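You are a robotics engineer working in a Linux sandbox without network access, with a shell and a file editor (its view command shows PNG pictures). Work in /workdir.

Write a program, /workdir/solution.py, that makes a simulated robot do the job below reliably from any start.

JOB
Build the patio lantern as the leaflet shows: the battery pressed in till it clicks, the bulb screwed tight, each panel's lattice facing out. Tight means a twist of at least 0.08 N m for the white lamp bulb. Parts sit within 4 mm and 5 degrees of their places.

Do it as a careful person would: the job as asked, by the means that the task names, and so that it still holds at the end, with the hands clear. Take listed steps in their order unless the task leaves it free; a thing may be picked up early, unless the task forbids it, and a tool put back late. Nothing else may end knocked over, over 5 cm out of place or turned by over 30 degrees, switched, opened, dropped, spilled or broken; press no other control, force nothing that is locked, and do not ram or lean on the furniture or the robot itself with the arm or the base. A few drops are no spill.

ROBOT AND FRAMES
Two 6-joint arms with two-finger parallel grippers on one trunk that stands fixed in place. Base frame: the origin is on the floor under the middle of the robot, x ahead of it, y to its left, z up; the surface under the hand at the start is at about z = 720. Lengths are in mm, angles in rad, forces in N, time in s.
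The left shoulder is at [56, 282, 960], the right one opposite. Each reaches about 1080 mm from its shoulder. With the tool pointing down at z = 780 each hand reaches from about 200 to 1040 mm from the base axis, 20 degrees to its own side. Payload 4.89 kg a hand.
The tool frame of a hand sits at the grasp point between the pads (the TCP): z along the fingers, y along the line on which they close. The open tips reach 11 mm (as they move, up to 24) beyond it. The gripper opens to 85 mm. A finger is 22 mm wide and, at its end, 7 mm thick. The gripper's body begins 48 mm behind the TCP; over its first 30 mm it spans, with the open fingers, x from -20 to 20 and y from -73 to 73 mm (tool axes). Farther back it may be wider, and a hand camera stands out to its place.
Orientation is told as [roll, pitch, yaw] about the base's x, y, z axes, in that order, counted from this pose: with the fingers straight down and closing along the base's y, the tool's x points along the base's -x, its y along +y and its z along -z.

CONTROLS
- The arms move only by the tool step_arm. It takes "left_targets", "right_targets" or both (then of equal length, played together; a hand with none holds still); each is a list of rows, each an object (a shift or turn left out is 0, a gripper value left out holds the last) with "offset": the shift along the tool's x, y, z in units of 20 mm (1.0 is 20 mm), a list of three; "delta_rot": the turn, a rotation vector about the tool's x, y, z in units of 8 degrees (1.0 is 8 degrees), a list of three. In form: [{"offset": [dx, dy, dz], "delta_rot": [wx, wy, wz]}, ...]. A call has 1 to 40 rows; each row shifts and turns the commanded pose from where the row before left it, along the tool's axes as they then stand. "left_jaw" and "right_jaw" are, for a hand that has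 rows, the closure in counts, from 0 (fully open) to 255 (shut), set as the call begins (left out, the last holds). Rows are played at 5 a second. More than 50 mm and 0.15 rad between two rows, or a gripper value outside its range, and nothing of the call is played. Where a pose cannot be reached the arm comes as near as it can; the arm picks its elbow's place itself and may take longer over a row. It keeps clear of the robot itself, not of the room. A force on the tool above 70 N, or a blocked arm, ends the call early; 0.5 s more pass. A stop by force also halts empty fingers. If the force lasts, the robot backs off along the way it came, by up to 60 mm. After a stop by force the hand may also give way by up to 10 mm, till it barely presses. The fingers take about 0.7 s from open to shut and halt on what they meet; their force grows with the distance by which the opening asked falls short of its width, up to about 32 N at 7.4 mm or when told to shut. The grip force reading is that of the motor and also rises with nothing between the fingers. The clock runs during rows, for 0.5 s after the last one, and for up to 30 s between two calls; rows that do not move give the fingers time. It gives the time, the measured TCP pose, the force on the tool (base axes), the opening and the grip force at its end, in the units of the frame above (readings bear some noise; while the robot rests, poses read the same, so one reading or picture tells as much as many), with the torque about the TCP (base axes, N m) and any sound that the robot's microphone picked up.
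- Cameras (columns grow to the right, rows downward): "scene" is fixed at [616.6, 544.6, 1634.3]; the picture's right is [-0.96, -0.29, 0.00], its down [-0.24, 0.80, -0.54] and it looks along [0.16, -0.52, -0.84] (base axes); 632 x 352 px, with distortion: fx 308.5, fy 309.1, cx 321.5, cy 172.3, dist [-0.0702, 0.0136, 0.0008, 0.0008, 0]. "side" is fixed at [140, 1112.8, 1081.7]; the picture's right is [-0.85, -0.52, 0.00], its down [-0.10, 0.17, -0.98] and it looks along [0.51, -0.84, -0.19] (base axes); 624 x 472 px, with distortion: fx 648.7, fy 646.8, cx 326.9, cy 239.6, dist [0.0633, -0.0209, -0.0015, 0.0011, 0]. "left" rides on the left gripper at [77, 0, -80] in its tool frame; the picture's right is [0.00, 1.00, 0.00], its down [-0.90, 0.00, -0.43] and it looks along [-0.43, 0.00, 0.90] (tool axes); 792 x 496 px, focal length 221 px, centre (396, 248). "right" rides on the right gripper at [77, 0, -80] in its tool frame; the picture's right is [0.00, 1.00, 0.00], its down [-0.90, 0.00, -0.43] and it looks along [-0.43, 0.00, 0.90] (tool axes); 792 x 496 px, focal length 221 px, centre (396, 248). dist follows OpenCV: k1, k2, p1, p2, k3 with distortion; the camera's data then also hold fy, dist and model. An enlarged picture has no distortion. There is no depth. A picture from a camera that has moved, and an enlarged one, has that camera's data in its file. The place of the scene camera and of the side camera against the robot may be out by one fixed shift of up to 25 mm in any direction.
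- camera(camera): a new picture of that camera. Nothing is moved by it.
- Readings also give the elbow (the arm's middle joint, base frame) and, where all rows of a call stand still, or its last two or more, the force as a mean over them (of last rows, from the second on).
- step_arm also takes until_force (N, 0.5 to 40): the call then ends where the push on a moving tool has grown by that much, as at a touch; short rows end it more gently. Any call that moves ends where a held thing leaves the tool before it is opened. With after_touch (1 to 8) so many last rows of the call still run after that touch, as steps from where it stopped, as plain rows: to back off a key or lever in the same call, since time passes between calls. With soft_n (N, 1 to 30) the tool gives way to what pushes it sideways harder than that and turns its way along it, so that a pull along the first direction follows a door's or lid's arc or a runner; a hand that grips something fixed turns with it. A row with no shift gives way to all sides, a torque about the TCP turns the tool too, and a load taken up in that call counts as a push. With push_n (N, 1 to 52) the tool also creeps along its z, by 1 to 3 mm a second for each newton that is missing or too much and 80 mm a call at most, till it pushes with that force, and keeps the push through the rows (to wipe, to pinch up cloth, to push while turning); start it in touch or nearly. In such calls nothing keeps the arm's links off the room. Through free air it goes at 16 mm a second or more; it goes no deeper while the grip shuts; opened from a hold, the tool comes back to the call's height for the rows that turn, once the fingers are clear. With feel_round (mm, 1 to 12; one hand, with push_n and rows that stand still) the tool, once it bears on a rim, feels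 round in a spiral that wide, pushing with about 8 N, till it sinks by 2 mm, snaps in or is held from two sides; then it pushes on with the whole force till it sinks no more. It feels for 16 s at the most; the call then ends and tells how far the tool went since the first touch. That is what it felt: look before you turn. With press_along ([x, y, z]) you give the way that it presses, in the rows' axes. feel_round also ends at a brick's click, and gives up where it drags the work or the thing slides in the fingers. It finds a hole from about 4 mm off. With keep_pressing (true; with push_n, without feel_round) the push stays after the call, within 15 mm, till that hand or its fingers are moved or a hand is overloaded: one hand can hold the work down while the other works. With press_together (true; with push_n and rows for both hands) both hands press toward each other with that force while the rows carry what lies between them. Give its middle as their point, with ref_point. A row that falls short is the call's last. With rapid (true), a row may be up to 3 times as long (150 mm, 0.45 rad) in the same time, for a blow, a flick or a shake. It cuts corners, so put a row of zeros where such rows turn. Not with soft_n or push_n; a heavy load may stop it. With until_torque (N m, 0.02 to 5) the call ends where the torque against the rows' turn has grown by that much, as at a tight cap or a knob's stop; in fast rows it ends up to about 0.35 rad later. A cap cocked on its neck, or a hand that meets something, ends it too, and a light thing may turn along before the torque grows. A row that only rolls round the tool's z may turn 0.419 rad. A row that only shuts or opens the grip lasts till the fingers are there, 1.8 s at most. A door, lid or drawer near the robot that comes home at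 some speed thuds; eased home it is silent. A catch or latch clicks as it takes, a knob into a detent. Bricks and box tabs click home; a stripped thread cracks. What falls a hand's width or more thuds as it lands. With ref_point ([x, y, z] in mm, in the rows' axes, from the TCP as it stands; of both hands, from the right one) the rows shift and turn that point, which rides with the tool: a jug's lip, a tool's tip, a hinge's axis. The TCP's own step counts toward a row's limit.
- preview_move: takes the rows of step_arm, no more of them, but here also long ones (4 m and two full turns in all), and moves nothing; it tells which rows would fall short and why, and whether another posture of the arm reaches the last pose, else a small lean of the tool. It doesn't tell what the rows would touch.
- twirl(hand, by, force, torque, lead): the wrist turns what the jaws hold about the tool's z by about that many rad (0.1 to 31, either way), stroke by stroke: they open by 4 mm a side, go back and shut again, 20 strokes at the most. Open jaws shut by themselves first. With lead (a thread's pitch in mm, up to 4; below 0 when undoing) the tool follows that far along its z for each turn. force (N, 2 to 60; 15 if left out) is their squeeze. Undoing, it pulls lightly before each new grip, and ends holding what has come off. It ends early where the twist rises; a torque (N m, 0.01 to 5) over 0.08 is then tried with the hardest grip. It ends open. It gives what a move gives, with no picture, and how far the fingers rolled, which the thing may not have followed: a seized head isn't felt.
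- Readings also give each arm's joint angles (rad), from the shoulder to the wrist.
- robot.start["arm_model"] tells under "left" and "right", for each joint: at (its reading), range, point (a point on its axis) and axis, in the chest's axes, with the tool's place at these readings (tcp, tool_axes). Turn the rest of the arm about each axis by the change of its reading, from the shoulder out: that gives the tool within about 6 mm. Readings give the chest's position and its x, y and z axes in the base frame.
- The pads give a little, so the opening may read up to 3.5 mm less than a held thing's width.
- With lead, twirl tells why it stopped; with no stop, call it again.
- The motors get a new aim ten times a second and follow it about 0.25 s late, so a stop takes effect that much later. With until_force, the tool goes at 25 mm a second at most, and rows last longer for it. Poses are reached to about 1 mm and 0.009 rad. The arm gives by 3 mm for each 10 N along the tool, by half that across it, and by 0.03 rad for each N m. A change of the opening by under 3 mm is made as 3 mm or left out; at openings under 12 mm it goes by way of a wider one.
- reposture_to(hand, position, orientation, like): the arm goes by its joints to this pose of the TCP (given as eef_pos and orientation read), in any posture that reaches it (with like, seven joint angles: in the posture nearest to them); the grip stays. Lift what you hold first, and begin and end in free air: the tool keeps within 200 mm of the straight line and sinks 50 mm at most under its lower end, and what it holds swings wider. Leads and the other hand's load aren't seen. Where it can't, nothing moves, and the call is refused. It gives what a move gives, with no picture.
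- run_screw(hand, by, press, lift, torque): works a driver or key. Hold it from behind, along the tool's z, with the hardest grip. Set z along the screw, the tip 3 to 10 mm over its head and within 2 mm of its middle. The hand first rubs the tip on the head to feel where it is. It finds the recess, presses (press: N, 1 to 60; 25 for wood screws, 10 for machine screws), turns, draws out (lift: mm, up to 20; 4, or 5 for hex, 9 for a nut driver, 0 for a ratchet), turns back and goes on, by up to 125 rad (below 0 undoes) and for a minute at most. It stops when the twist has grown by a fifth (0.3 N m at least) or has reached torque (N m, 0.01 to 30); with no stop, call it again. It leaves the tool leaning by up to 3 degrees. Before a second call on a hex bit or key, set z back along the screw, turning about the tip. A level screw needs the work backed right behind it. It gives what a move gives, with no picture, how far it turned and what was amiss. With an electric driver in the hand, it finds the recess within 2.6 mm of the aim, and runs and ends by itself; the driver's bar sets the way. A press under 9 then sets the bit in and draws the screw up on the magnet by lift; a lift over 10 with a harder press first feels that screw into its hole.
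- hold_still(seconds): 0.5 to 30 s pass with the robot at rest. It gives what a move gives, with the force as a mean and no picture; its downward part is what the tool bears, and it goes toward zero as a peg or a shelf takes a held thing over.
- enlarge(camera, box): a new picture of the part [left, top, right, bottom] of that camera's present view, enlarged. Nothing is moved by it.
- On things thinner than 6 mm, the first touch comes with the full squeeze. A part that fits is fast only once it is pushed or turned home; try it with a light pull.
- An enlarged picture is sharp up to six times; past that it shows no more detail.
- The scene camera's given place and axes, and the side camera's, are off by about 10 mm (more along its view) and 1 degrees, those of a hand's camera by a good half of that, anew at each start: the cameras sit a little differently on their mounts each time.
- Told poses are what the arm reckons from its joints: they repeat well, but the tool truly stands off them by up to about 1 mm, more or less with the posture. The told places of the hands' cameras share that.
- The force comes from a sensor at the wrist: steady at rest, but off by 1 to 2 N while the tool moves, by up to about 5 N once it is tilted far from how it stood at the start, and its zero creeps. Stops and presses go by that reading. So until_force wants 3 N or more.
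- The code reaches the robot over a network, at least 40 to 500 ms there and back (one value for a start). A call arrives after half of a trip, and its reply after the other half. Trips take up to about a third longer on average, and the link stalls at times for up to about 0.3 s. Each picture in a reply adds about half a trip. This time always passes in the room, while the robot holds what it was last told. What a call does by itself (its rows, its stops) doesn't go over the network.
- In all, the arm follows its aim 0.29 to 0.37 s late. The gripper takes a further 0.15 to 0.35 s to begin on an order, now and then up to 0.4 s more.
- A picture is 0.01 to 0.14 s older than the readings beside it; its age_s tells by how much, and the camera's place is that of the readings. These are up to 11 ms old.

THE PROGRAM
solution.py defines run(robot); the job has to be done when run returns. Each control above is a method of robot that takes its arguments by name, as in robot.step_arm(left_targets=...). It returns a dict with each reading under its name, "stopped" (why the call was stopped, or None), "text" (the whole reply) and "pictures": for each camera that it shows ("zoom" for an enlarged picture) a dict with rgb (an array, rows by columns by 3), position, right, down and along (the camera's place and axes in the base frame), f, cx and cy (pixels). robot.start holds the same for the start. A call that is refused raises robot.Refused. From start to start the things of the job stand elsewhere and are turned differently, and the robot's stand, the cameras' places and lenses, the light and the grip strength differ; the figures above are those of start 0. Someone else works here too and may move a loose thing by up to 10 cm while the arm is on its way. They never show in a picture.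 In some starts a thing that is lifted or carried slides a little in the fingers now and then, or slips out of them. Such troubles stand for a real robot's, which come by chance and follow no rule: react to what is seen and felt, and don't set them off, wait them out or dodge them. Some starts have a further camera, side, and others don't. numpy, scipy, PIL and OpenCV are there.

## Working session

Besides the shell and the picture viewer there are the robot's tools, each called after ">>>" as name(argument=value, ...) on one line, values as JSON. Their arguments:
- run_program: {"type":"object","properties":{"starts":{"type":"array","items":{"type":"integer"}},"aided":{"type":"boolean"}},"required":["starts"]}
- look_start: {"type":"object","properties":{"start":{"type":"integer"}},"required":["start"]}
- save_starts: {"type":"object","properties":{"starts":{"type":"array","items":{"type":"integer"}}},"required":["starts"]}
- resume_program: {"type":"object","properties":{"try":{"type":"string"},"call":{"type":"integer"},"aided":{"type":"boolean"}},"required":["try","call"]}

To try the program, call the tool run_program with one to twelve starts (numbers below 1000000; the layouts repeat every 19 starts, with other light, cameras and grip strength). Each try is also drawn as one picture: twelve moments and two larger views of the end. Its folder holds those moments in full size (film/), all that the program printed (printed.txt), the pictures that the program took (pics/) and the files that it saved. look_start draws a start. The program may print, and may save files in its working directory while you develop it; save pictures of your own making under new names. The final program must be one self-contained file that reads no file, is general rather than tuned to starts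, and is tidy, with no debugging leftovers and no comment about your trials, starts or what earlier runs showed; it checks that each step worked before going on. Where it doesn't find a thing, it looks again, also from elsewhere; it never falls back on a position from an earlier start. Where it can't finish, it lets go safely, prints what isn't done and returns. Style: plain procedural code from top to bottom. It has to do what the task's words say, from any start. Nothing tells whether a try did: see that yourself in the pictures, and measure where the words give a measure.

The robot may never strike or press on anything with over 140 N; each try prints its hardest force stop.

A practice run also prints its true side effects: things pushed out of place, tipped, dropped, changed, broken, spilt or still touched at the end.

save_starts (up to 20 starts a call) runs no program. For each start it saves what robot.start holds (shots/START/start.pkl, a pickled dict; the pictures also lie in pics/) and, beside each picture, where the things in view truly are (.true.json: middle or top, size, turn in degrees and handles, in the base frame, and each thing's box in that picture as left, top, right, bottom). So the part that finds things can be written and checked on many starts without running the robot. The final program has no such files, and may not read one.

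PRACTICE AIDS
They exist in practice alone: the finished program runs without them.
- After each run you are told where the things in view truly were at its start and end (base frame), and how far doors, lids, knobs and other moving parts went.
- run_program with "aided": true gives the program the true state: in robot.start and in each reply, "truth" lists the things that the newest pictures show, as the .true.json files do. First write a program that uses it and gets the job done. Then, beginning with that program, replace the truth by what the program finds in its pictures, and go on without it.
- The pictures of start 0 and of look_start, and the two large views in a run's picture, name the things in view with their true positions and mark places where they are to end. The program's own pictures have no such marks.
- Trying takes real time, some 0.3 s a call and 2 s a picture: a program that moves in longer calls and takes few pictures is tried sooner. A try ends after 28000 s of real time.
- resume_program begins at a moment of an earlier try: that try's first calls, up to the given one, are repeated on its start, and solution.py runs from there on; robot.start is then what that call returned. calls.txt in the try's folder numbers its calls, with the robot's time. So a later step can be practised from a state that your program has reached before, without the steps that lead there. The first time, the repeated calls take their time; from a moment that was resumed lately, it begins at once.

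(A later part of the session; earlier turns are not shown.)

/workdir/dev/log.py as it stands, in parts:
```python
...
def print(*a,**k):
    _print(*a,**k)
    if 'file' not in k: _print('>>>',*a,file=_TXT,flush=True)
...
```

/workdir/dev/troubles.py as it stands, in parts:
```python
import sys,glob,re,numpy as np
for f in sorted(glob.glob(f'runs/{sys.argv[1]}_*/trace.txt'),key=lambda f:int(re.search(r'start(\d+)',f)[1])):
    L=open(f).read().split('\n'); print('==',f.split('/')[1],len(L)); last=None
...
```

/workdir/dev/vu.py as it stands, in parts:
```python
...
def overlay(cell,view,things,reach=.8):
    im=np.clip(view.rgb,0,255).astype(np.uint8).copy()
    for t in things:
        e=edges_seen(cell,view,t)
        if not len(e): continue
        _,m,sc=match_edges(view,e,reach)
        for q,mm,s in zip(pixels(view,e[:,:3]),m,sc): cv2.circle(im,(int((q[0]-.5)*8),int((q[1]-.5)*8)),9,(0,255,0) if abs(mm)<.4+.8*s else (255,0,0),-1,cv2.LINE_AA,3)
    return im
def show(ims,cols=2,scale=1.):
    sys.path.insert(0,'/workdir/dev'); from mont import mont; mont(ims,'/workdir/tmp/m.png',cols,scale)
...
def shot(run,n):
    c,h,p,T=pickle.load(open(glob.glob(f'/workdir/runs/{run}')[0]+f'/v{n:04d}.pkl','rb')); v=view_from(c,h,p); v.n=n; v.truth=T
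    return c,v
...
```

```bash
cd /workdir && cat > dev/tr.py <<'E'
# compact trace around setbacks: tr.py run before after
import sys,glob,re
L=[l.rstrip() for l in open(glob.glob(f'/workdir/runs/{sys.argv[1]}')[0]+'/trace.txt') if not l.startswith(('      cand','      vote','      mount','  post ','  panel d')) and 'picture_of enlarge' not in l]
L=[re.sub(r"\s+"," ",l)[:250] for l in L]
if sys.argv[2]=='t':
    a,b=map(float,sys.argv[3:5]); t=0
    for l in L:
        m=re.match(r'\d+ t=(\d+)',l); t=int(m[1]) if m else t
        if a<=t<=b: print(l)
else:
    b,a=int(sys.argv[2]),int(sys.argv[3]); last=-1
    ks=[i for i,l in enumerate(L) if 'Setback' in l]
    if len(sys.argv)>4: ks=[ks[int(k)] for k in sys.argv[4:]]
    for i in ks:
        if i-b>last+1: print('...')
        for j in range(max(i-b,last+1),min(i+a+1,len(L))): print(L[j]); last=j
E
python3 dev/tr.py 014_start0 9 3
```

```text
...
55 t=143 l reach_for/go/glide 2 [864.2 28.4 808.8] F [-0.6 0.5 0.1] o 58.4
56 t=145 l drag_base/go/glide 5 [864.1 28.4 780.9] F [0.1 0.5 0.3] o 58.4
57 t=148 l place_base/drag_base/glide 8 {'until_force': 5} [864.3 28.6 768.9] F [0.7 1. 1.2] o 58.4 ["stopped in row 8 (left hand): the force on the tool changed by as much as was asked; the commanded pose now lies on the row's line, as far along as 
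58 t=149 l drag_base/go/glide 3 [864.4 27.5 772.9] F [ 0.4 1.2 -0.7] o 58.4
59 t=151 l drag_base/close_on/set_jaws 2 {'left_jaw': 255} [863.8 28.6 773. ] F [ 1.9 0.8 -0.5] o 40.0
60 t=152 l place_base/drag_base/glide 6 [820.2 56.8 772.7] F [ 5.9 -4.9 -3. ] o 39.6 HELD base d=[-3.8 -0.7 -0. ] tilt=0/1
61 t=154 l drag_base/let_go/set_jaws 2 {'left_jaw': 70} [820.1 56.7 772.8] F [ 0.6 0.9 -0.1] o 61.2
62 t=156 l let_go/go/glide 5 [820.3 56.3 817.1] F [-0.1 1. -0.2] o 61.2
 fit [63] base 0.99 d=[-0.8 -0.8 0.4] yaw=-0.2 tilt=0.0/0
>>> Setback: the base did not come along all the way.
64 t=158 l get_clear 2 [820.2 56.5 853.4] F [ 0. 0.3 -0.1] o 61.2
65 t=159 l drag_base/reach_for/travel 3 [819.5 56.5 938.1] F [-0.3 0.2 -0.3] o 61.2
66 t=165 l drag_base/reach_for/travel 24 {'left_jaw': 81} [822.9 57.1 941.8] F [0.1 0.4 0. ] o 58.4
...
79 t=191 l pick_up/reach_for/travel 40 {'left_jaw': 5} [668.6 382.7 938.1] F [ 0.5 -0.5 0.3] o 83.3
80 t=193 l pick_up/reach_for/travel 3 {'left_jaw': 5} [660.3 392.2 938.3] F [-0.1 -0.3 0. ] o 83.3
81 t=194 l pick_up/reach_for/travel 6 [660. 393. 794.5] F [-0.4 -0.1 1.2] o 83.3
 fit [82] battery 1.00 d=[-1. -0.1 -0. ] yaw=-0.2 tilt=90.0/90
83 t=196 l reach_for/go/glide 2 [659.3 391.5 779.6] F [-0.5 -0.4 1.3] o 83.3
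84 t=198 l transfer/pick_up/glide 7 {'until_force': 8} [659.7 391.7 744.3] F [-0.7 0.3 0.8] o 83.3
85 t=200 l pick_up/close_on/set_jaws 2 {'left_jaw': 255} [659.6 391.7 744.3] F [-0.7 0.4 0.7] o 60.0
86 t=202 l pick_up/go/glide 6 [659.2 391.8 794.8] F [ 1. 0.1 -0.8] o 60.0 HELD battery d=[ 0.6 -0.2 0.3] tilt=90/90
87 t=204 l set_down/carry/travel 4 [658.9 391.7 938.8] F [0.7 0.5 0.1] o 49.2 HELD battery d=[ 94.7 3.3 168.7] tilt=90/90 ['stopped in row 4 (left hand): the held thing left the tool; the commanded pose is now the measured one']
>>> Setback: the battery slipped out of the fingers.
88 t=206 l get_clear/set_jaws 2 {'left_jaw': 47} [658.8 391.6 938.7] F [-0.1 0. 0.5] o 69.7
89 t=207 l get_clear 2 [658.3 391.6 975. ] F [0.9 1. 0.3] o 69.7
90 t=214 l find/man_lookout/travel 32 [ 619.3 200.1 1229.9] F [ 0.5 1. -0.5] o 69.7
...
111 t=259 l let_go/go/glide 5 [677.5 342.8 791.6] F [0.3 0.6 1.3] o 82.1
 fit [112] battery 1.00 d=[-1.2 -1.4 0. ] yaw=-0.1 tilt=0.0/0
113 t=261 l pick_up/reach_for/travel 4 [676.4 342.8 935.9] F [0.1 0.5 0.8] o 82.1
114 t=267 l pick_up/reach_for/travel 28 {'left_jaw': 117} [668.6 329.3 933.9] F [ 0.4 -0.2 -0.4] o 46.0
115 t=269 l pick_up/reach_for/travel 6 [668.7 329.5 813.4] F [ 0.2 1.1 -0.1] o 46.0
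 fit [116] battery 1.00 d=[-0.4 -0.8 -0. ] yaw=-0.1 tilt=0.0/0
117 t=271 l reach_for/go/glide 2 [670. 330.1 798.2] F [0.8 0.7 0.6] o 46.0
118 t=273 l install/pick_up/glide 8 {'until_force': 8} [669.9 329.9 762.9] F [-0.5 0.6 1.1] o 46.0
119 t=275 l pick_up/close_on/set_jaws 2 {'left_jaw': 255} [670. 329.9 763. ] F [-0.4 0.8 1. ] o 0.0
>>> Setback: the fingers missed the battery.
120 t=276 l get_clear/set_jaws 2 {'left_jaw': 195} [669.9 329.9 763. ] F [0. 0.8 0.7] o 20.0
121 t=278 l get_clear 2 [669.6 330.1 799.5] F [0.1 1. 0.1] o 20.0
122 t=279 l pick_up/reach_for/travel 4 [669.6 330.3 943.1] F [ 0.3 0.8 -0.3] o 20.0
123 t=281 l pick_up/reach_for/travel 2 {'left_jaw': 117} [670.5 330.6 946.1] F [ 0.6 1.3 -0.2] o 46.0
124 t=283 l pick_up/reach_for/travel 6 [670.5 330.4 814.3] F [0.3 1.5 0.4] o 46.0
 fit [125] battery 0.20 d=[ 51.6 -29.3 -0. ] yaw=-0.8 tilt=0.0/0
>>> Setback: the battery is not where it was.
126 t=285 l get_clear/set_jaws 2 {'left_jaw': 57} [670.5 330.4 814.3] F [0.4 1.5 0.5] o 66.0
127 t=286 l get_clear 2 [670.9 330.5 850.6] F [ 0.3 0.4 -0.1] o 66.0
128 t=287 l find/man_lookout/travel 3 [670.8 330.5 934.7] F [ 0.7 0.7 -0.8] o 66.0
...
 fit [382, 383] base 0.93 d=[-0.4 -1.2 0.3] yaw=0.5 tilt=0.1/0
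384 t=774 l pick_up/reach_for/travel 27 {'left_jaw': 170} [925. 421. 935.5] F [ 0.5 -0.4 -1. ] o 28.8
385 t=775 l pick_up/reach_for/travel 3 [925.1 421. 911.1] F [ 0.7 0.3 -0.2] o 28.8
 fit [386] panel holder 0.80 d=[-1.5 -2.4 -0.4] yaw=0.2 tilt=0.0/0
 fit [386] panel 1.00 d=[-0.5 -1.4 0.1] yaw=0.7 tilt=3.4/4
387 t=776 l reach_for/go/glide 2 [925.3 420.8 896.3] F [0.4 1.3 0.4] o 28.8
388 t=779 l install/pick_up/glide 8 {'until_force': 8} [926.1 423. 860.8] F [0.8 1. 0.8] o 28.8
389 t=781 l pick_up/close_on/set_jaws 2 {'left_jaw': 255} [926.2 423.2 861. ] F [1.1 1.5 0.6] o 4.4
390 t=783 l pick_up/go/glide 7 [925.5 419.7 910.8] F [ 1.2 0.4 -1.4] o 0.0 HELD panel d=[ 2. -77.1 84.5] tilt=83/3 ['stopped in row 7 (left hand): the held thing left the tool; the commanded pose is now the measured one']
>>> Setback: the panel slipped out of the fingers.
391 t=785 l get_clear/set_jaws 2 {'left_jaw': 195} [925.5 419.7 910.8] F [ 0.6 0.5 -1.4] o 20.0
392 t=786 l get_clear 2 [925.3 419.7 947.1] F [ 0.6 1.2 -1.1] o 20.0
393 t=790 l find/man_lookout/travel 16 [ 619.5 199.7 1229.4] F [ 1.3 1.2 -0.5] o 20.0
```

View /workdir/runs/014_start0/film.png

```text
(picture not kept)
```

```bash
cd /workdir && python3 dev/tr.py 014_start7 4 1 0 1;  python3 dev/tr.py 014_start7 22 22 2
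```

```text
...
61 t=152 l drag_base/let_go/set_jaws 2 {'left_jaw': 69} [773.1 43.2 773.6] F [ 0.7 0.4 -0.1] o 62.4
62 t=154 l let_go/go/glide 5 [773. 43.2 819. ] F [ 0.8 0.8 -0.1] o 62.4
63 t=155 l go/settle/glide 2 [773. 43.1 818. ] F [ 0.1 0.5 -0.2] o 62.4
 fit [64] base 0.31 d=[-0.5 -8.1 0.5] yaw=7.8 tilt=0.0/0
>>> Setback: the base is not where it was.
65 t=156 l get_clear 2 [773.8 43.8 853.4] F [-0.2 0.5 -0.1] o 62.4
...
81 t=186 l place_base/drag_base/glide 3 [775.1 42.7 773. ] F [ 2.6 2.4 -0.1] o 39.7 HELD base d=[ 1.4 -1.6 0.5] tilt=0/0
82 t=188 l drag_base/let_go/set_jaws 2 {'left_jaw': 70} [774.8 42.2 773.5] F [0.5 0.3 0.3] o 61.3
83 t=190 l let_go/go/glide 5 [774.7 42.3 818.5] F [ 0.4 0.6 -0.2] o 61.3
 fit [84] base 0.99 d=[ 0.6 -0.4 0.5] yaw=-0.3 tilt=0.0/0
>>> Setback: the base did not come along all the way.
85 t=191 l get_clear 2 [774.3 42.5 854.1] F [ 0.2 0.6 -0.7] o 61.3
...
 fit [319] panel 0.99 d=[ 1.7 -0.1 -0.1] yaw=0.1 tilt=3.2/3
320 t=639 l reach_for/go/glide 2 [762.4 267.6 896.5] F [ 0. 0.5 -1.3] o 28.9
321 t=640 l go/settle/glide 2 [761.5 268.4 896.3] F [-0.2 0.8 -1.1] o 28.9
322 t=642 l install/pick_up/glide 8 {'until_force': 8} [760.9 270. 861.6] F [ 0.2 0.4 -1.2] o 28.9
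323 t=644 l pick_up/close_on/set_jaws 2 {'left_jaw': 255} [761. 270.1 861.5] F [ 0.4 0.9 -1.1] o 4.3
324 t=646 l pick_up/go/glide 7 [761.8 267.3 911.9] F [-0.3 0.7 -1.1] o 4.3 HELD panel d=[ 1.4 0.3 -0.9] tilt=3/3
325 t=647 l go/settle/glide 2 [761.8 267.3 911.7] F [-0.5 0.7 -1.8] o 4.3 HELD panel d=[ 0.7 1. -1. ] tilt=3/3
326 t=649 l insert/carry/travel 4 [ 761.1 266. 1055.4] F [-0.3 0.7 -1.5] o 4.3 HELD panel d=[ 1.2 0.4 -0.4] tilt=3/3
327 t=651 l insert/carry/travel 9 [ 776.2 -16. 1044.9] F [-0.3 0.8 -0.9] o 4.3 HELD panel d=[ 1. 0.6 -0.9] tilt=0/0
328 t=652 l travel/settle/glide 2 [ 778.1 -14.7 1045.8] F [-0.7 0.3 -1.7] o 4.3 HELD panel d=[ 1.3 0.5 -1.1] tilt=0/0
 fit [329, 330] panel 0.99 d=[ 1.8 0.2 -0.5] yaw=0.4 tilt=0.3/0
 fit [329, 330] base 0.93 d=[ 1.5 -0.1 0.2] yaw=0.2 tilt=0.1/0
331 t=654 l insert/line_up/glide 5 {'until_force': 5} [ 778.1 -16.5 1030.8] F [ 0.1 0.3 -1.1] o 4.3 HELD panel d=[ 1.9 -0.3 0.3] tilt=0/0
 fit [332, 333] panel 1.00 d=[ 1. -0.3 -0.7] yaw=0.2 tilt=0.4/0
 fit [332, 333] base 0.92 d=[1.3 0. 0.2] yaw=0.1 tilt=0.1/0
334 t=656 l insert/line_up/glide 2 {'until_force': 5} [ 778.6 -15.4 1030.7] F [-0.2 0.2 -1.4] o 4.3 HELD panel d=[0.5 0.2 0.1] tilt=0/0
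335 t=659 l insert/lower_in/glide 9 {'until_force': 4} [ 778.7 -15.4 1012.4] F [-0.1 0.6 -1.1] o 4.3 HELD panel d=[ 0.6 -0.8 -0.2] tilt=0/0
336 t=665 l insert/lower_in/glide 27 {'until_force': 8} [777.7 -16.1 883.7] F [-0.1 0.5 -0.2] o 4.3 HELD panel d=[ 0.6 -0.1 -0.9] tilt=0/0 ["stopped in row 27 (left hand): the force on the tool changed by as much as was asked; the commanded pose now 
337 t=666 l install/let_go/set_jaws 2 {'left_jaw': 176} [777.7 -16.1 883.7] F [-0.4 0.5 -0.8] o 25.9
338 t=668 l let_go/go/glide 5 [777. -15.9 929.1] F [-0.3 0.6 -1.4] o 25.9
 fit [339, 340] panel 1.00 d=[4.3 0.3 0.1] yaw=0.0 tilt=0.1/0
 fit [339, 340] base 0.94 d=[1.2 0.1 0.3] yaw=0.1 tilt=0.1/0
>>> Setback: the panel does not sit right.
341 t=670 l get_clear/set_jaws 2 {'left_jaw': 117} [777. -15.9 929. ] F [-0.6 0.7 -0.9] o 45.9
342 t=671 l get_clear 2 [777.1 -16. 965.1] F [-0.2 0.5 -1.1] o 45.9
343 t=677 l take_hand/park/travel 24 [ 470.6 540.6 1077.9] F [ 0.5 0.7 -1.1] o 45.9
344 t=678 l travel/settle/glide 2 [ 470.5 540.5 1079.9] F [ 0. 0.3 -0.6] o 45.9
345 t=683 r pick_up/reach_for/travel 23 {'right_jaw': 170} [778.9 -15.6 943.9] F [-0.8 -0.2 0.2] o 28.1
346 t=685 r pick_up/reach_for/travel 3 [779. -15.6 932.5] F [ 0.3 -1.1 0. ] o 28.1
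347 t=686 r travel/settle/glide 2 [780.1 -15.1 933.2] F [-0.1 -0.4 0.1] o 28.1
 fit [348] panel 0.83 d=[ 7.9 -0. 0.1] yaw=-0.1 tilt=0.1/0
349 t=687 r reach_for/go/glide 2 [784.1 -16.1 917.9] F [ 0.1 -0.2 0. ] o 28.1
 fit [350] panel 0.98 d=[7.6 0.1 0.1] yaw=-0.2 tilt=0.1/0
351 t=688 r reach_for/go/glide 2 [784.1 -16.1 918. ] F [ 0.1 -0.1 -0.2] o 28.1
352 t=690 r install/pick_up/glide 7 {'until_force': 8} [784.1 -15.9 883.6] F [-0.2 -0.4 0.1] o 28.1
353 t=692 r pick_up/close_on/set_jaws 2 {'right_jaw': 255} [783.5 -16.1 883. ] F [-0.1 -0.7 -0.5] o 4.3
354 t=694 r pick_up/go/glide 6 [783.7 -15.9 932.9] F [-0.4 -0.5 -0.4] o 4.3 HELD panel d=[ 7.8 0.2 -0.9] tilt=0/0
355 t=696 r insert/carry/travel 4 [ 784. -15.5 1053.1] F [-0.3 -0.6 -0.6] o 4.3 HELD panel d=[ 8.1 -0.2 -0.7] tilt=0/0
356 t=697 r insert/carry/travel 2 [ 778. -16.5 1044.5] F [ 0.2 -0.9 -0.4] o 4.3 HELD panel d=[ 7.8 -0.6 -0.3] tilt=0/0
 fit [357, 358] panel 0.88 d=[-3.4 -1.6 0.3] yaw=-0.6 tilt=0.2/0
 fit [357, 358] base 0.95 d=[-0.2 -0.2 0.2] yaw=-0.0 tilt=0.1/0
359 t=698 r insert/line_up/glide 2 {'until_force': 5} [ 780.8 -15.6 1044.7] F [-0.3 -0.5 -0.1] o 4.3 HELD panel d=[ 4.1 0.2 -14.4] tilt=1/0
 fit [360, 361] panel 0.87 d=[-1.7 -1.2 7.3] yaw=-0.2 tilt=0.2/0
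 fit [360, 361] base 0.94 d=[ 0.1 -0.2 0.2] yaw=-0.0 tilt=0.1/0
362 t=700 r insert/line_up/glide 3 {'until_force': 5} [ 781.9 -15. 1037.3] F [ 0.2 -0.7 -0.5] o 4.3 HELD panel d=[ 3.5 0.4 -8.1] tilt=1/0
```

```bash
cd /workdir && python3 dev/tr.py 014_start0 t 305 770 | grep -E "fit|lower_in" | cut -c1-170 | head -150
```

```text
 fit [139] battery 1.00 d=[-0.4 -0.3 -0. ] yaw=0.3 tilt=0.0/0
 fit [147, 148] battery 0.98 d=[ 0.2 0.4 -0.4] yaw=-0.0 tilt=1.4/0
 fit [147, 148] base 1.00 d=[-0. -0.6 0.6] yaw=-0.3 tilt=0.0/0
 fit [150, 151] battery 1.00 d=[ 0.1 -0.4 0. ] yaw=0.5 tilt=0.2/1
 fit [150, 151] base 1.00 d=[ 0.1 -0.6 0.4] yaw=-0.3 tilt=0.0/0
153 t=328 l insert/lower_in/glide 9 {'until_force': 4} [793.8 98.9 789.7] F [0.8 0.4 1. ] o 22.1 HELD battery d=[ 0.2 -0.1 -0.7] tilt=1/0 ["stopped in row 8 (left hand): 
154 t=329 l insert/lower_in/glide 3 {'until_force': 8} [793.7 98.7 783.7] F [-0.1 0.2 -1.3] o 22.1 HELD battery d=[0. 0.1 0.3] tilt=1/0 ["stopped in row 3 (left hand): th
 fit [159, 160] battery 1.00 d=[-0.6 0.2 -0.1] yaw=0.6 tilt=0.3/1
 fit [159, 160] base 0.99 d=[ 0.2 -0.3 0.4] yaw=-0.3 tilt=0.0/0
 fit [166] bulb 0.96 d=[-0.3 -0.7 0.1] yaw=2.7 tilt=90.0/90
 fit [174, 175] bulb 0.90 d=[-0.1 0.2 1.2] yaw=-0.0 tilt=0.5/0
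 fit [181] bulb 0.69 d=[-0.5 0.9 0.1] yaw=0.0 tilt=0.0/0
 fit [185] bulb 0.80 d=[-0.7 0.2 0.1] yaw=0.0 tilt=0.0/0
 fit [193, 194] bulb 0.99 d=[-0.6 -0.7 0.9] yaw=-0.0 tilt=0.8/0
 fit [193, 194] base 0.97 d=[ 0. -0.7 0.6] yaw=-0.2 tilt=0.0/0
 fit [196, 197] bulb 0.97 d=[-0.8 -1.1 1. ] yaw=-0.0 tilt=0.4/1
 fit [196, 197] base 0.97 d=[-0.1 -0.7 0.6] yaw=-0.2 tilt=0.1/0
199 t=407 l insert/lower_in/glide 9 {'until_force': 4} [810. 57.2 820.2] F [0.6 1.4 0.8] o 35.2 HELD bulb d=[-1.7 0.2 1.6] tilt=0/0 ["stopped in row 8 (left hand): the fo
200 t=409 l insert/lower_in/glide 2 {'until_force': 8} [810. 57.2 820.2] F [-0.1 1.1 1.4] o 35.2 HELD bulb d=[-1.7 0.2 1.6] tilt=0/0 ["stopped in row 2 (left hand): the f
 fit [201, 202] bulb 0.95 d=[-1. -1.5 1.8] yaw=0.0 tilt=0.4/0
 fit [201, 202] base 0.97 d=[-0.2 -0.6 0.5] yaw=-0.3 tilt=0.1/0
 fit [207, 208] bulb 0.87 d=[-0.6 0. 0.7] yaw=0.0 tilt=0.4/0
 fit [207, 208] base 0.99 d=[-0.2 -1.1 0.7] yaw=0.5 tilt=0.1/0
 fit [214] post holder 0.97 d=[1.3 0.1 0. ] yaw=-0.0 tilt=0.0/0
 fit [214] post 1.00 d=[ 0.3 0.1 -0. ] yaw=-0.3 tilt=0.0/0
 fit [222, 223] post 0.99 d=[ 0.7 0.7 -0.3] yaw=-0.5 tilt=0.8/1
 fit [222, 223] base 0.92 d=[ 0.7 -0.4 1. ] yaw=0.5 tilt=0.1/0
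 fit [225, 226] post 0.96 d=[ 1.4 -0.1 -0.1] yaw=-0.5 tilt=0.0/0
 fit [225, 226] base 0.91 d=[ 1.1 -0.5 1.1] yaw=0.5 tilt=0.1/0
228 t=525 r insert/lower_in/glide 9 {'until_force': 4} [882.6 36. 888.2] F [ 0.3 0.7 -1.5] o 20.0 HELD post d=[ 1. 1. -0.1] tilt=0/0
229 t=526 r insert/lower_in/glide 2 {'until_force': 8} [882.9 36. 883. ] F [-1.3 -0.3 3. ] o 20.0 HELD post d=[ 1.3 1.1 -0.4] tilt=0/0
 fit [232, 233] post 0.98 d=[ 1.1 0.6 -0. ] yaw=-0.6 tilt=0.2/0
 fit [232, 233] base 0.93 d=[ 0.9 -0.4 1.1] yaw=0.5 tilt=0.1/0
 fit [237] post holder 1.00 d=[ 1. 0.2 -0.1] yaw=-0.1 tilt=0.0/0
 fit [237] post 1.00 d=[ 0.3 0.9 -0.2] yaw=-0.0 tilt=0.1/0
 fit [245, 246] post 0.97 d=[ 0.9 0. -0.3] yaw=-0.3 tilt=0.4/0
 fit [245, 246] base 0.93 d=[ 0.9 -0.3 0.7] yaw=0.4 tilt=0.1/0
 fit [248, 249] post 0.97 d=[ 0.9 0.3 -0.4] yaw=0.3 tilt=0.4/0
 fit [248, 249] base 0.93 d=[ 0.8 -0.3 0.3] yaw=0.5 tilt=0.1/0
251 t=559 r insert/lower_in/glide 9 {'until_force': 4} [840.6 143.8 884.3] F [ 1.8 0.8 -1.3] o 20.0 HELD post d=[ 0.7 0.3 -0.7] tilt=0/0
252 t=560 r insert/lower_in/glide 2 {'until_force': 8} [840.3 143.8 879.4] F [1.5 1.3 3.9] o 20.0 HELD post d=[ 0.6 0.2 -0.6] tilt=0/0
 fit [255, 256] post 0.96 d=[ 0.6 0.2 -0.6] yaw=0.2 tilt=0.3/0
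 fit [255, 256] base 0.91 d=[ 0.9 -0.4 0.3] yaw=0.5 tilt=0.1/0
 fit [260] post holder 1.00 d=[ 0.8 0.1 -0.4] yaw=-0.1 tilt=0.0/0
 fit [260] post 1.00 d=[ 0.4 0.5 -0.4] yaw=-0.2 tilt=0.1/0
 fit [268, 269] post 0.92 d=[0.7 0.3 0.1] yaw=0.9 tilt=0.8/1
 fit [268, 269] base 0.91 d=[ 0.7 -0.1 0.2] yaw=0.4 tilt=0.1/0
 fit [271, 272] post 0.91 d=[ 0.2 -0.1 0.1] yaw=0.8 tilt=0.5/1
 fit [271, 272] base 0.91 d=[ 0.5 -0.4 0.3] yaw=0.4 tilt=0.1/0
 fit [274, 275] post 0.92 d=[0.3 0.6 0.3] yaw=0.5 tilt=0.1/0
 fit [274, 275] base 0.92 d=[ 0.5 -0.1 0.3] yaw=0.4 tilt=0.1/0
277 t=594 r insert/lower_in/glide 9 {'until_force': 4} [774.6 -5.8 884.2] F [ 1. 0.3 -0.6] o 20.0 HELD post d=[0.8 0.1 0.2] tilt=0/0
278 t=595 r insert/lower_in/glide 2 {'until_force': 8} [774.6 -5.8 879.3] F [ 0.2 -0.5 6.6] o 20.0 HELD post d=[0.8 0.1 0.3] tilt=0/0
 fit [282, 283] post 0.94 d=[ 0.7 0. -0. ] yaw=1.1 tilt=0.3/0
 fit [282, 283] base 0.95 d=[ 0.6 -0.3 0.4] yaw=0.4 tilt=0.1/0
 fit [287] post holder 0.96 d=[ 0.6 -0.3 -0.5] yaw=-0.1 tilt=0.0/0
 fit [287] post 0.95 d=[ 1. -0.4 -0.5] yaw=-0.1 tilt=0.2/0
 fit [295, 296] post 0.86 d=[0.7 0.5 0.5] yaw=-0.3 tilt=0.6/0
 fit [295, 296] base 0.92 d=[0.7 0.3 0.1] yaw=0.4 tilt=0.1/0
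 fit [298, 299] post 0.98 d=[ 0.2 0. -0.3] yaw=0.5 tilt=0.3/1
 fit [298, 299] base 0.92 d=[ 0.8 0.1 -0.1] yaw=0.4 tilt=0.1/0
301 t=627 r insert/lower_in/glide 9 {'until_force': 4} [732.4 102.6 884.5] F [0.4 0.2 0.4] o 20.0 HELD post d=[0.5 0.4 0.1] tilt=1/0
302 t=628 r insert/lower_in/glide 2 {'until_force': 8} [732.6 102.7 880.2] F [ 0. -0.4 5.7] o 20.0 HELD post d=[ 0.6 0.4 -0.2] tilt=1/0
 fit [305, 306] post 0.97 d=[ 0.4 0.6 -0.5] yaw=0.7 tilt=0.4/0
 fit [305, 306] base 0.96 d=[ 0.7 0.3 -0.2] yaw=0.5 tilt=0.1/0
 fit [312] panel holder 0.96 d=[-0.7 -1.3 -0.3] yaw=0.4 tilt=0.0/0
 fit [312] panel 0.98 d=[ 0.1 -0.2 0.1] yaw=0.6 tilt=3.0/3
 fit [320, 321] panel 0.96 d=[-0.3 -0. -0.6] yaw=0.1 tilt=0.6/1
 fit [320, 321] base 0.93 d=[-0.5 -1.1 -0.2] yaw=0.6 tilt=0.1/0
 fit [323, 324] panel 0.97 d=[-1. -0.8 -1.2] yaw=-0.5 tilt=0.3/0
 fit [323, 324] base 0.93 d=[-0.8 -1.3 -0.2] yaw=0.6 tilt=0.1/0
326 t=673 l insert/lower_in/glide 9 {'until_force': 4} [ 859.3 90.9 1012.6] F [0.4 0.7 0.1] o 4.4 HELD panel d=[-0.4 -1.3 -0.6] tilt=0/0
327 t=679 l insert/lower_in/glide 27 {'until_force': 8} [859.3 91.4 884.2] F [0. 0.7 3.5] o 4.4 HELD panel d=[-0.4 -0.4 -0. ] tilt=0/0
 fit [331, 332] panel 0.91 d=[-1.2 1. -0.1] yaw=0.2 tilt=0.1/0
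 fit [331, 332] base 0.90 d=[-0.6 -0.9 -0. ] yaw=0.6 tilt=0.1/0
 fit [337] panel holder 0.91 d=[-0.6 -2.6 -0.3] yaw=0.5 tilt=0.0/0
 fit [337] panel 1.00 d=[ 0. -1.6 0.1] yaw=1.2 tilt=3.3/4
 fit [344, 345] panel 0.90 d=[-0.6 -0.7 -0.6] yaw=0.4 tilt=0.3/1
 fit [344, 345] base 0.92 d=[-0. -1.3 -0. ] yaw=0.6 tilt=0.1/0
 fit [347, 348] panel 0.92 d=[-0.5 -0.3 -0.3] yaw=-0.2 tilt=0.3/1
 fit [347, 348] base 0.91 d=[ 0. -1. 0.] yaw=0.6 tilt=0.1/0
350 t=715 l insert/lower_in/glide 9 {'until_force': 4} [ 829.1 14.5 1019.9] F [0.2 0.8 0. ] o 4.4 HELD panel d=[-0.4 -0.1 -0. ] tilt=0/0
351 t=721 l insert/lower_in/glide 27 {'until_force': 8} [829. 15.2 890.5] F [1.3 1.2 4.6] o 4.4 HELD panel d=[-0.3 0.1 0.6] tilt=0/0
 fit [355, 356] panel 1.00 d=[-0.7 -0.7 0.3] yaw=0.3 tilt=0.1/0
 fit [355, 356] base 0.94 d=[ 0.2 -0.8 0.1] yaw=0.5 tilt=0.1/0
 fit [359] panel holder 0.78 d=[-1.3 -3. -0.4] yaw=-0.2 tilt=0.0/0
 fit [359] panel 1.00 d=[-0.6 -1.1 -0. ] yaw=0.1 tilt=3.5/4
 fit [366, 367] panel 0.91 d=[-0.2 -1.1 -7.1] yaw=0.4 tilt=0.8/1
 fit [366, 367] base 0.92 d=[-0. -1.2 0.1] yaw=0.6 tilt=0.1/0
 fit [369, 370] panel 0.89 d=[-1. -0.6 -0.9] yaw=-0.1 tilt=0.9/1
 fit [369, 370] base 0.93 d=[-0.3 -1.2 0. ] yaw=0.5 tilt=0.1/0
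 fit [372, 373] panel 0.89 d=[-2.2 -1.5 -5.5] yaw=-0.1 tilt=0.2/1
 fit [372, 373] base 0.88 d=[-0.3 -1.3 0. ] yaw=0.6 tilt=0.1/0
 fit [375, 376] panel 0.99 d=[-2.6 -1.9 -6.9] yaw=0.1 tilt=0.2/1
 fit [375, 376] base 0.93 d=[-0.5 -1.1 -0.1] yaw=0.6 tilt=0.1/0
378 t=757 l insert/lower_in/glide 9 {'until_force': 4} [ 786.2 123.8 1025.2] F [-0.1 0.7 0.1] o 4.4 HELD panel d=[ 3.1 -0.6 -6.2] tilt=0/0
379 t=764 l insert/lower_in/glide 27 {'until_force': 8} [786.1 123.9 893. ] F [-0.1 0. 0.3] o 4.4 HELD panel d=[ 2.5 -0.9 -6.4] tilt=0/0
 fit [382, 383] panel 0.96 d=[-1.7 -1.2 -1.8] yaw=0.5 tilt=0.1/0
 fit [382, 383] base 0.93 d=[-0.4 -1.2 0.3] yaw=0.5 tilt=0.1/0
```

```bash
cd /workdir && cat > dev/ov.py <<'E'
# overlay of the state as it was before each picture: ov.py cols run:n ...   (state taken from the last-listed + 1 if given as n@m)
exec(open('/workdir/dev/vu.py').read())
ims=[]
for a in sys.argv[2:]:
    run,n=a.split(':'); n,*m=n.split('@'); c,v=shot(run,int(n))
    if m:
        c2,_=shot(run,int(m[0])); c.things=c2.things
    ims.append(overlay(c,v,[t for t in c.things if t.on is None or t.on in ('left','right')]))
show(ims,int(sys.argv[1]),1 if sys.argv[1]=='2' else .75)
E
python3 dev/ov.py 2 014_start0:366 014_start0:367 014_start7:339 014_start7:340 014_start7:348 014_start7:358
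```

```text
(no output)
```

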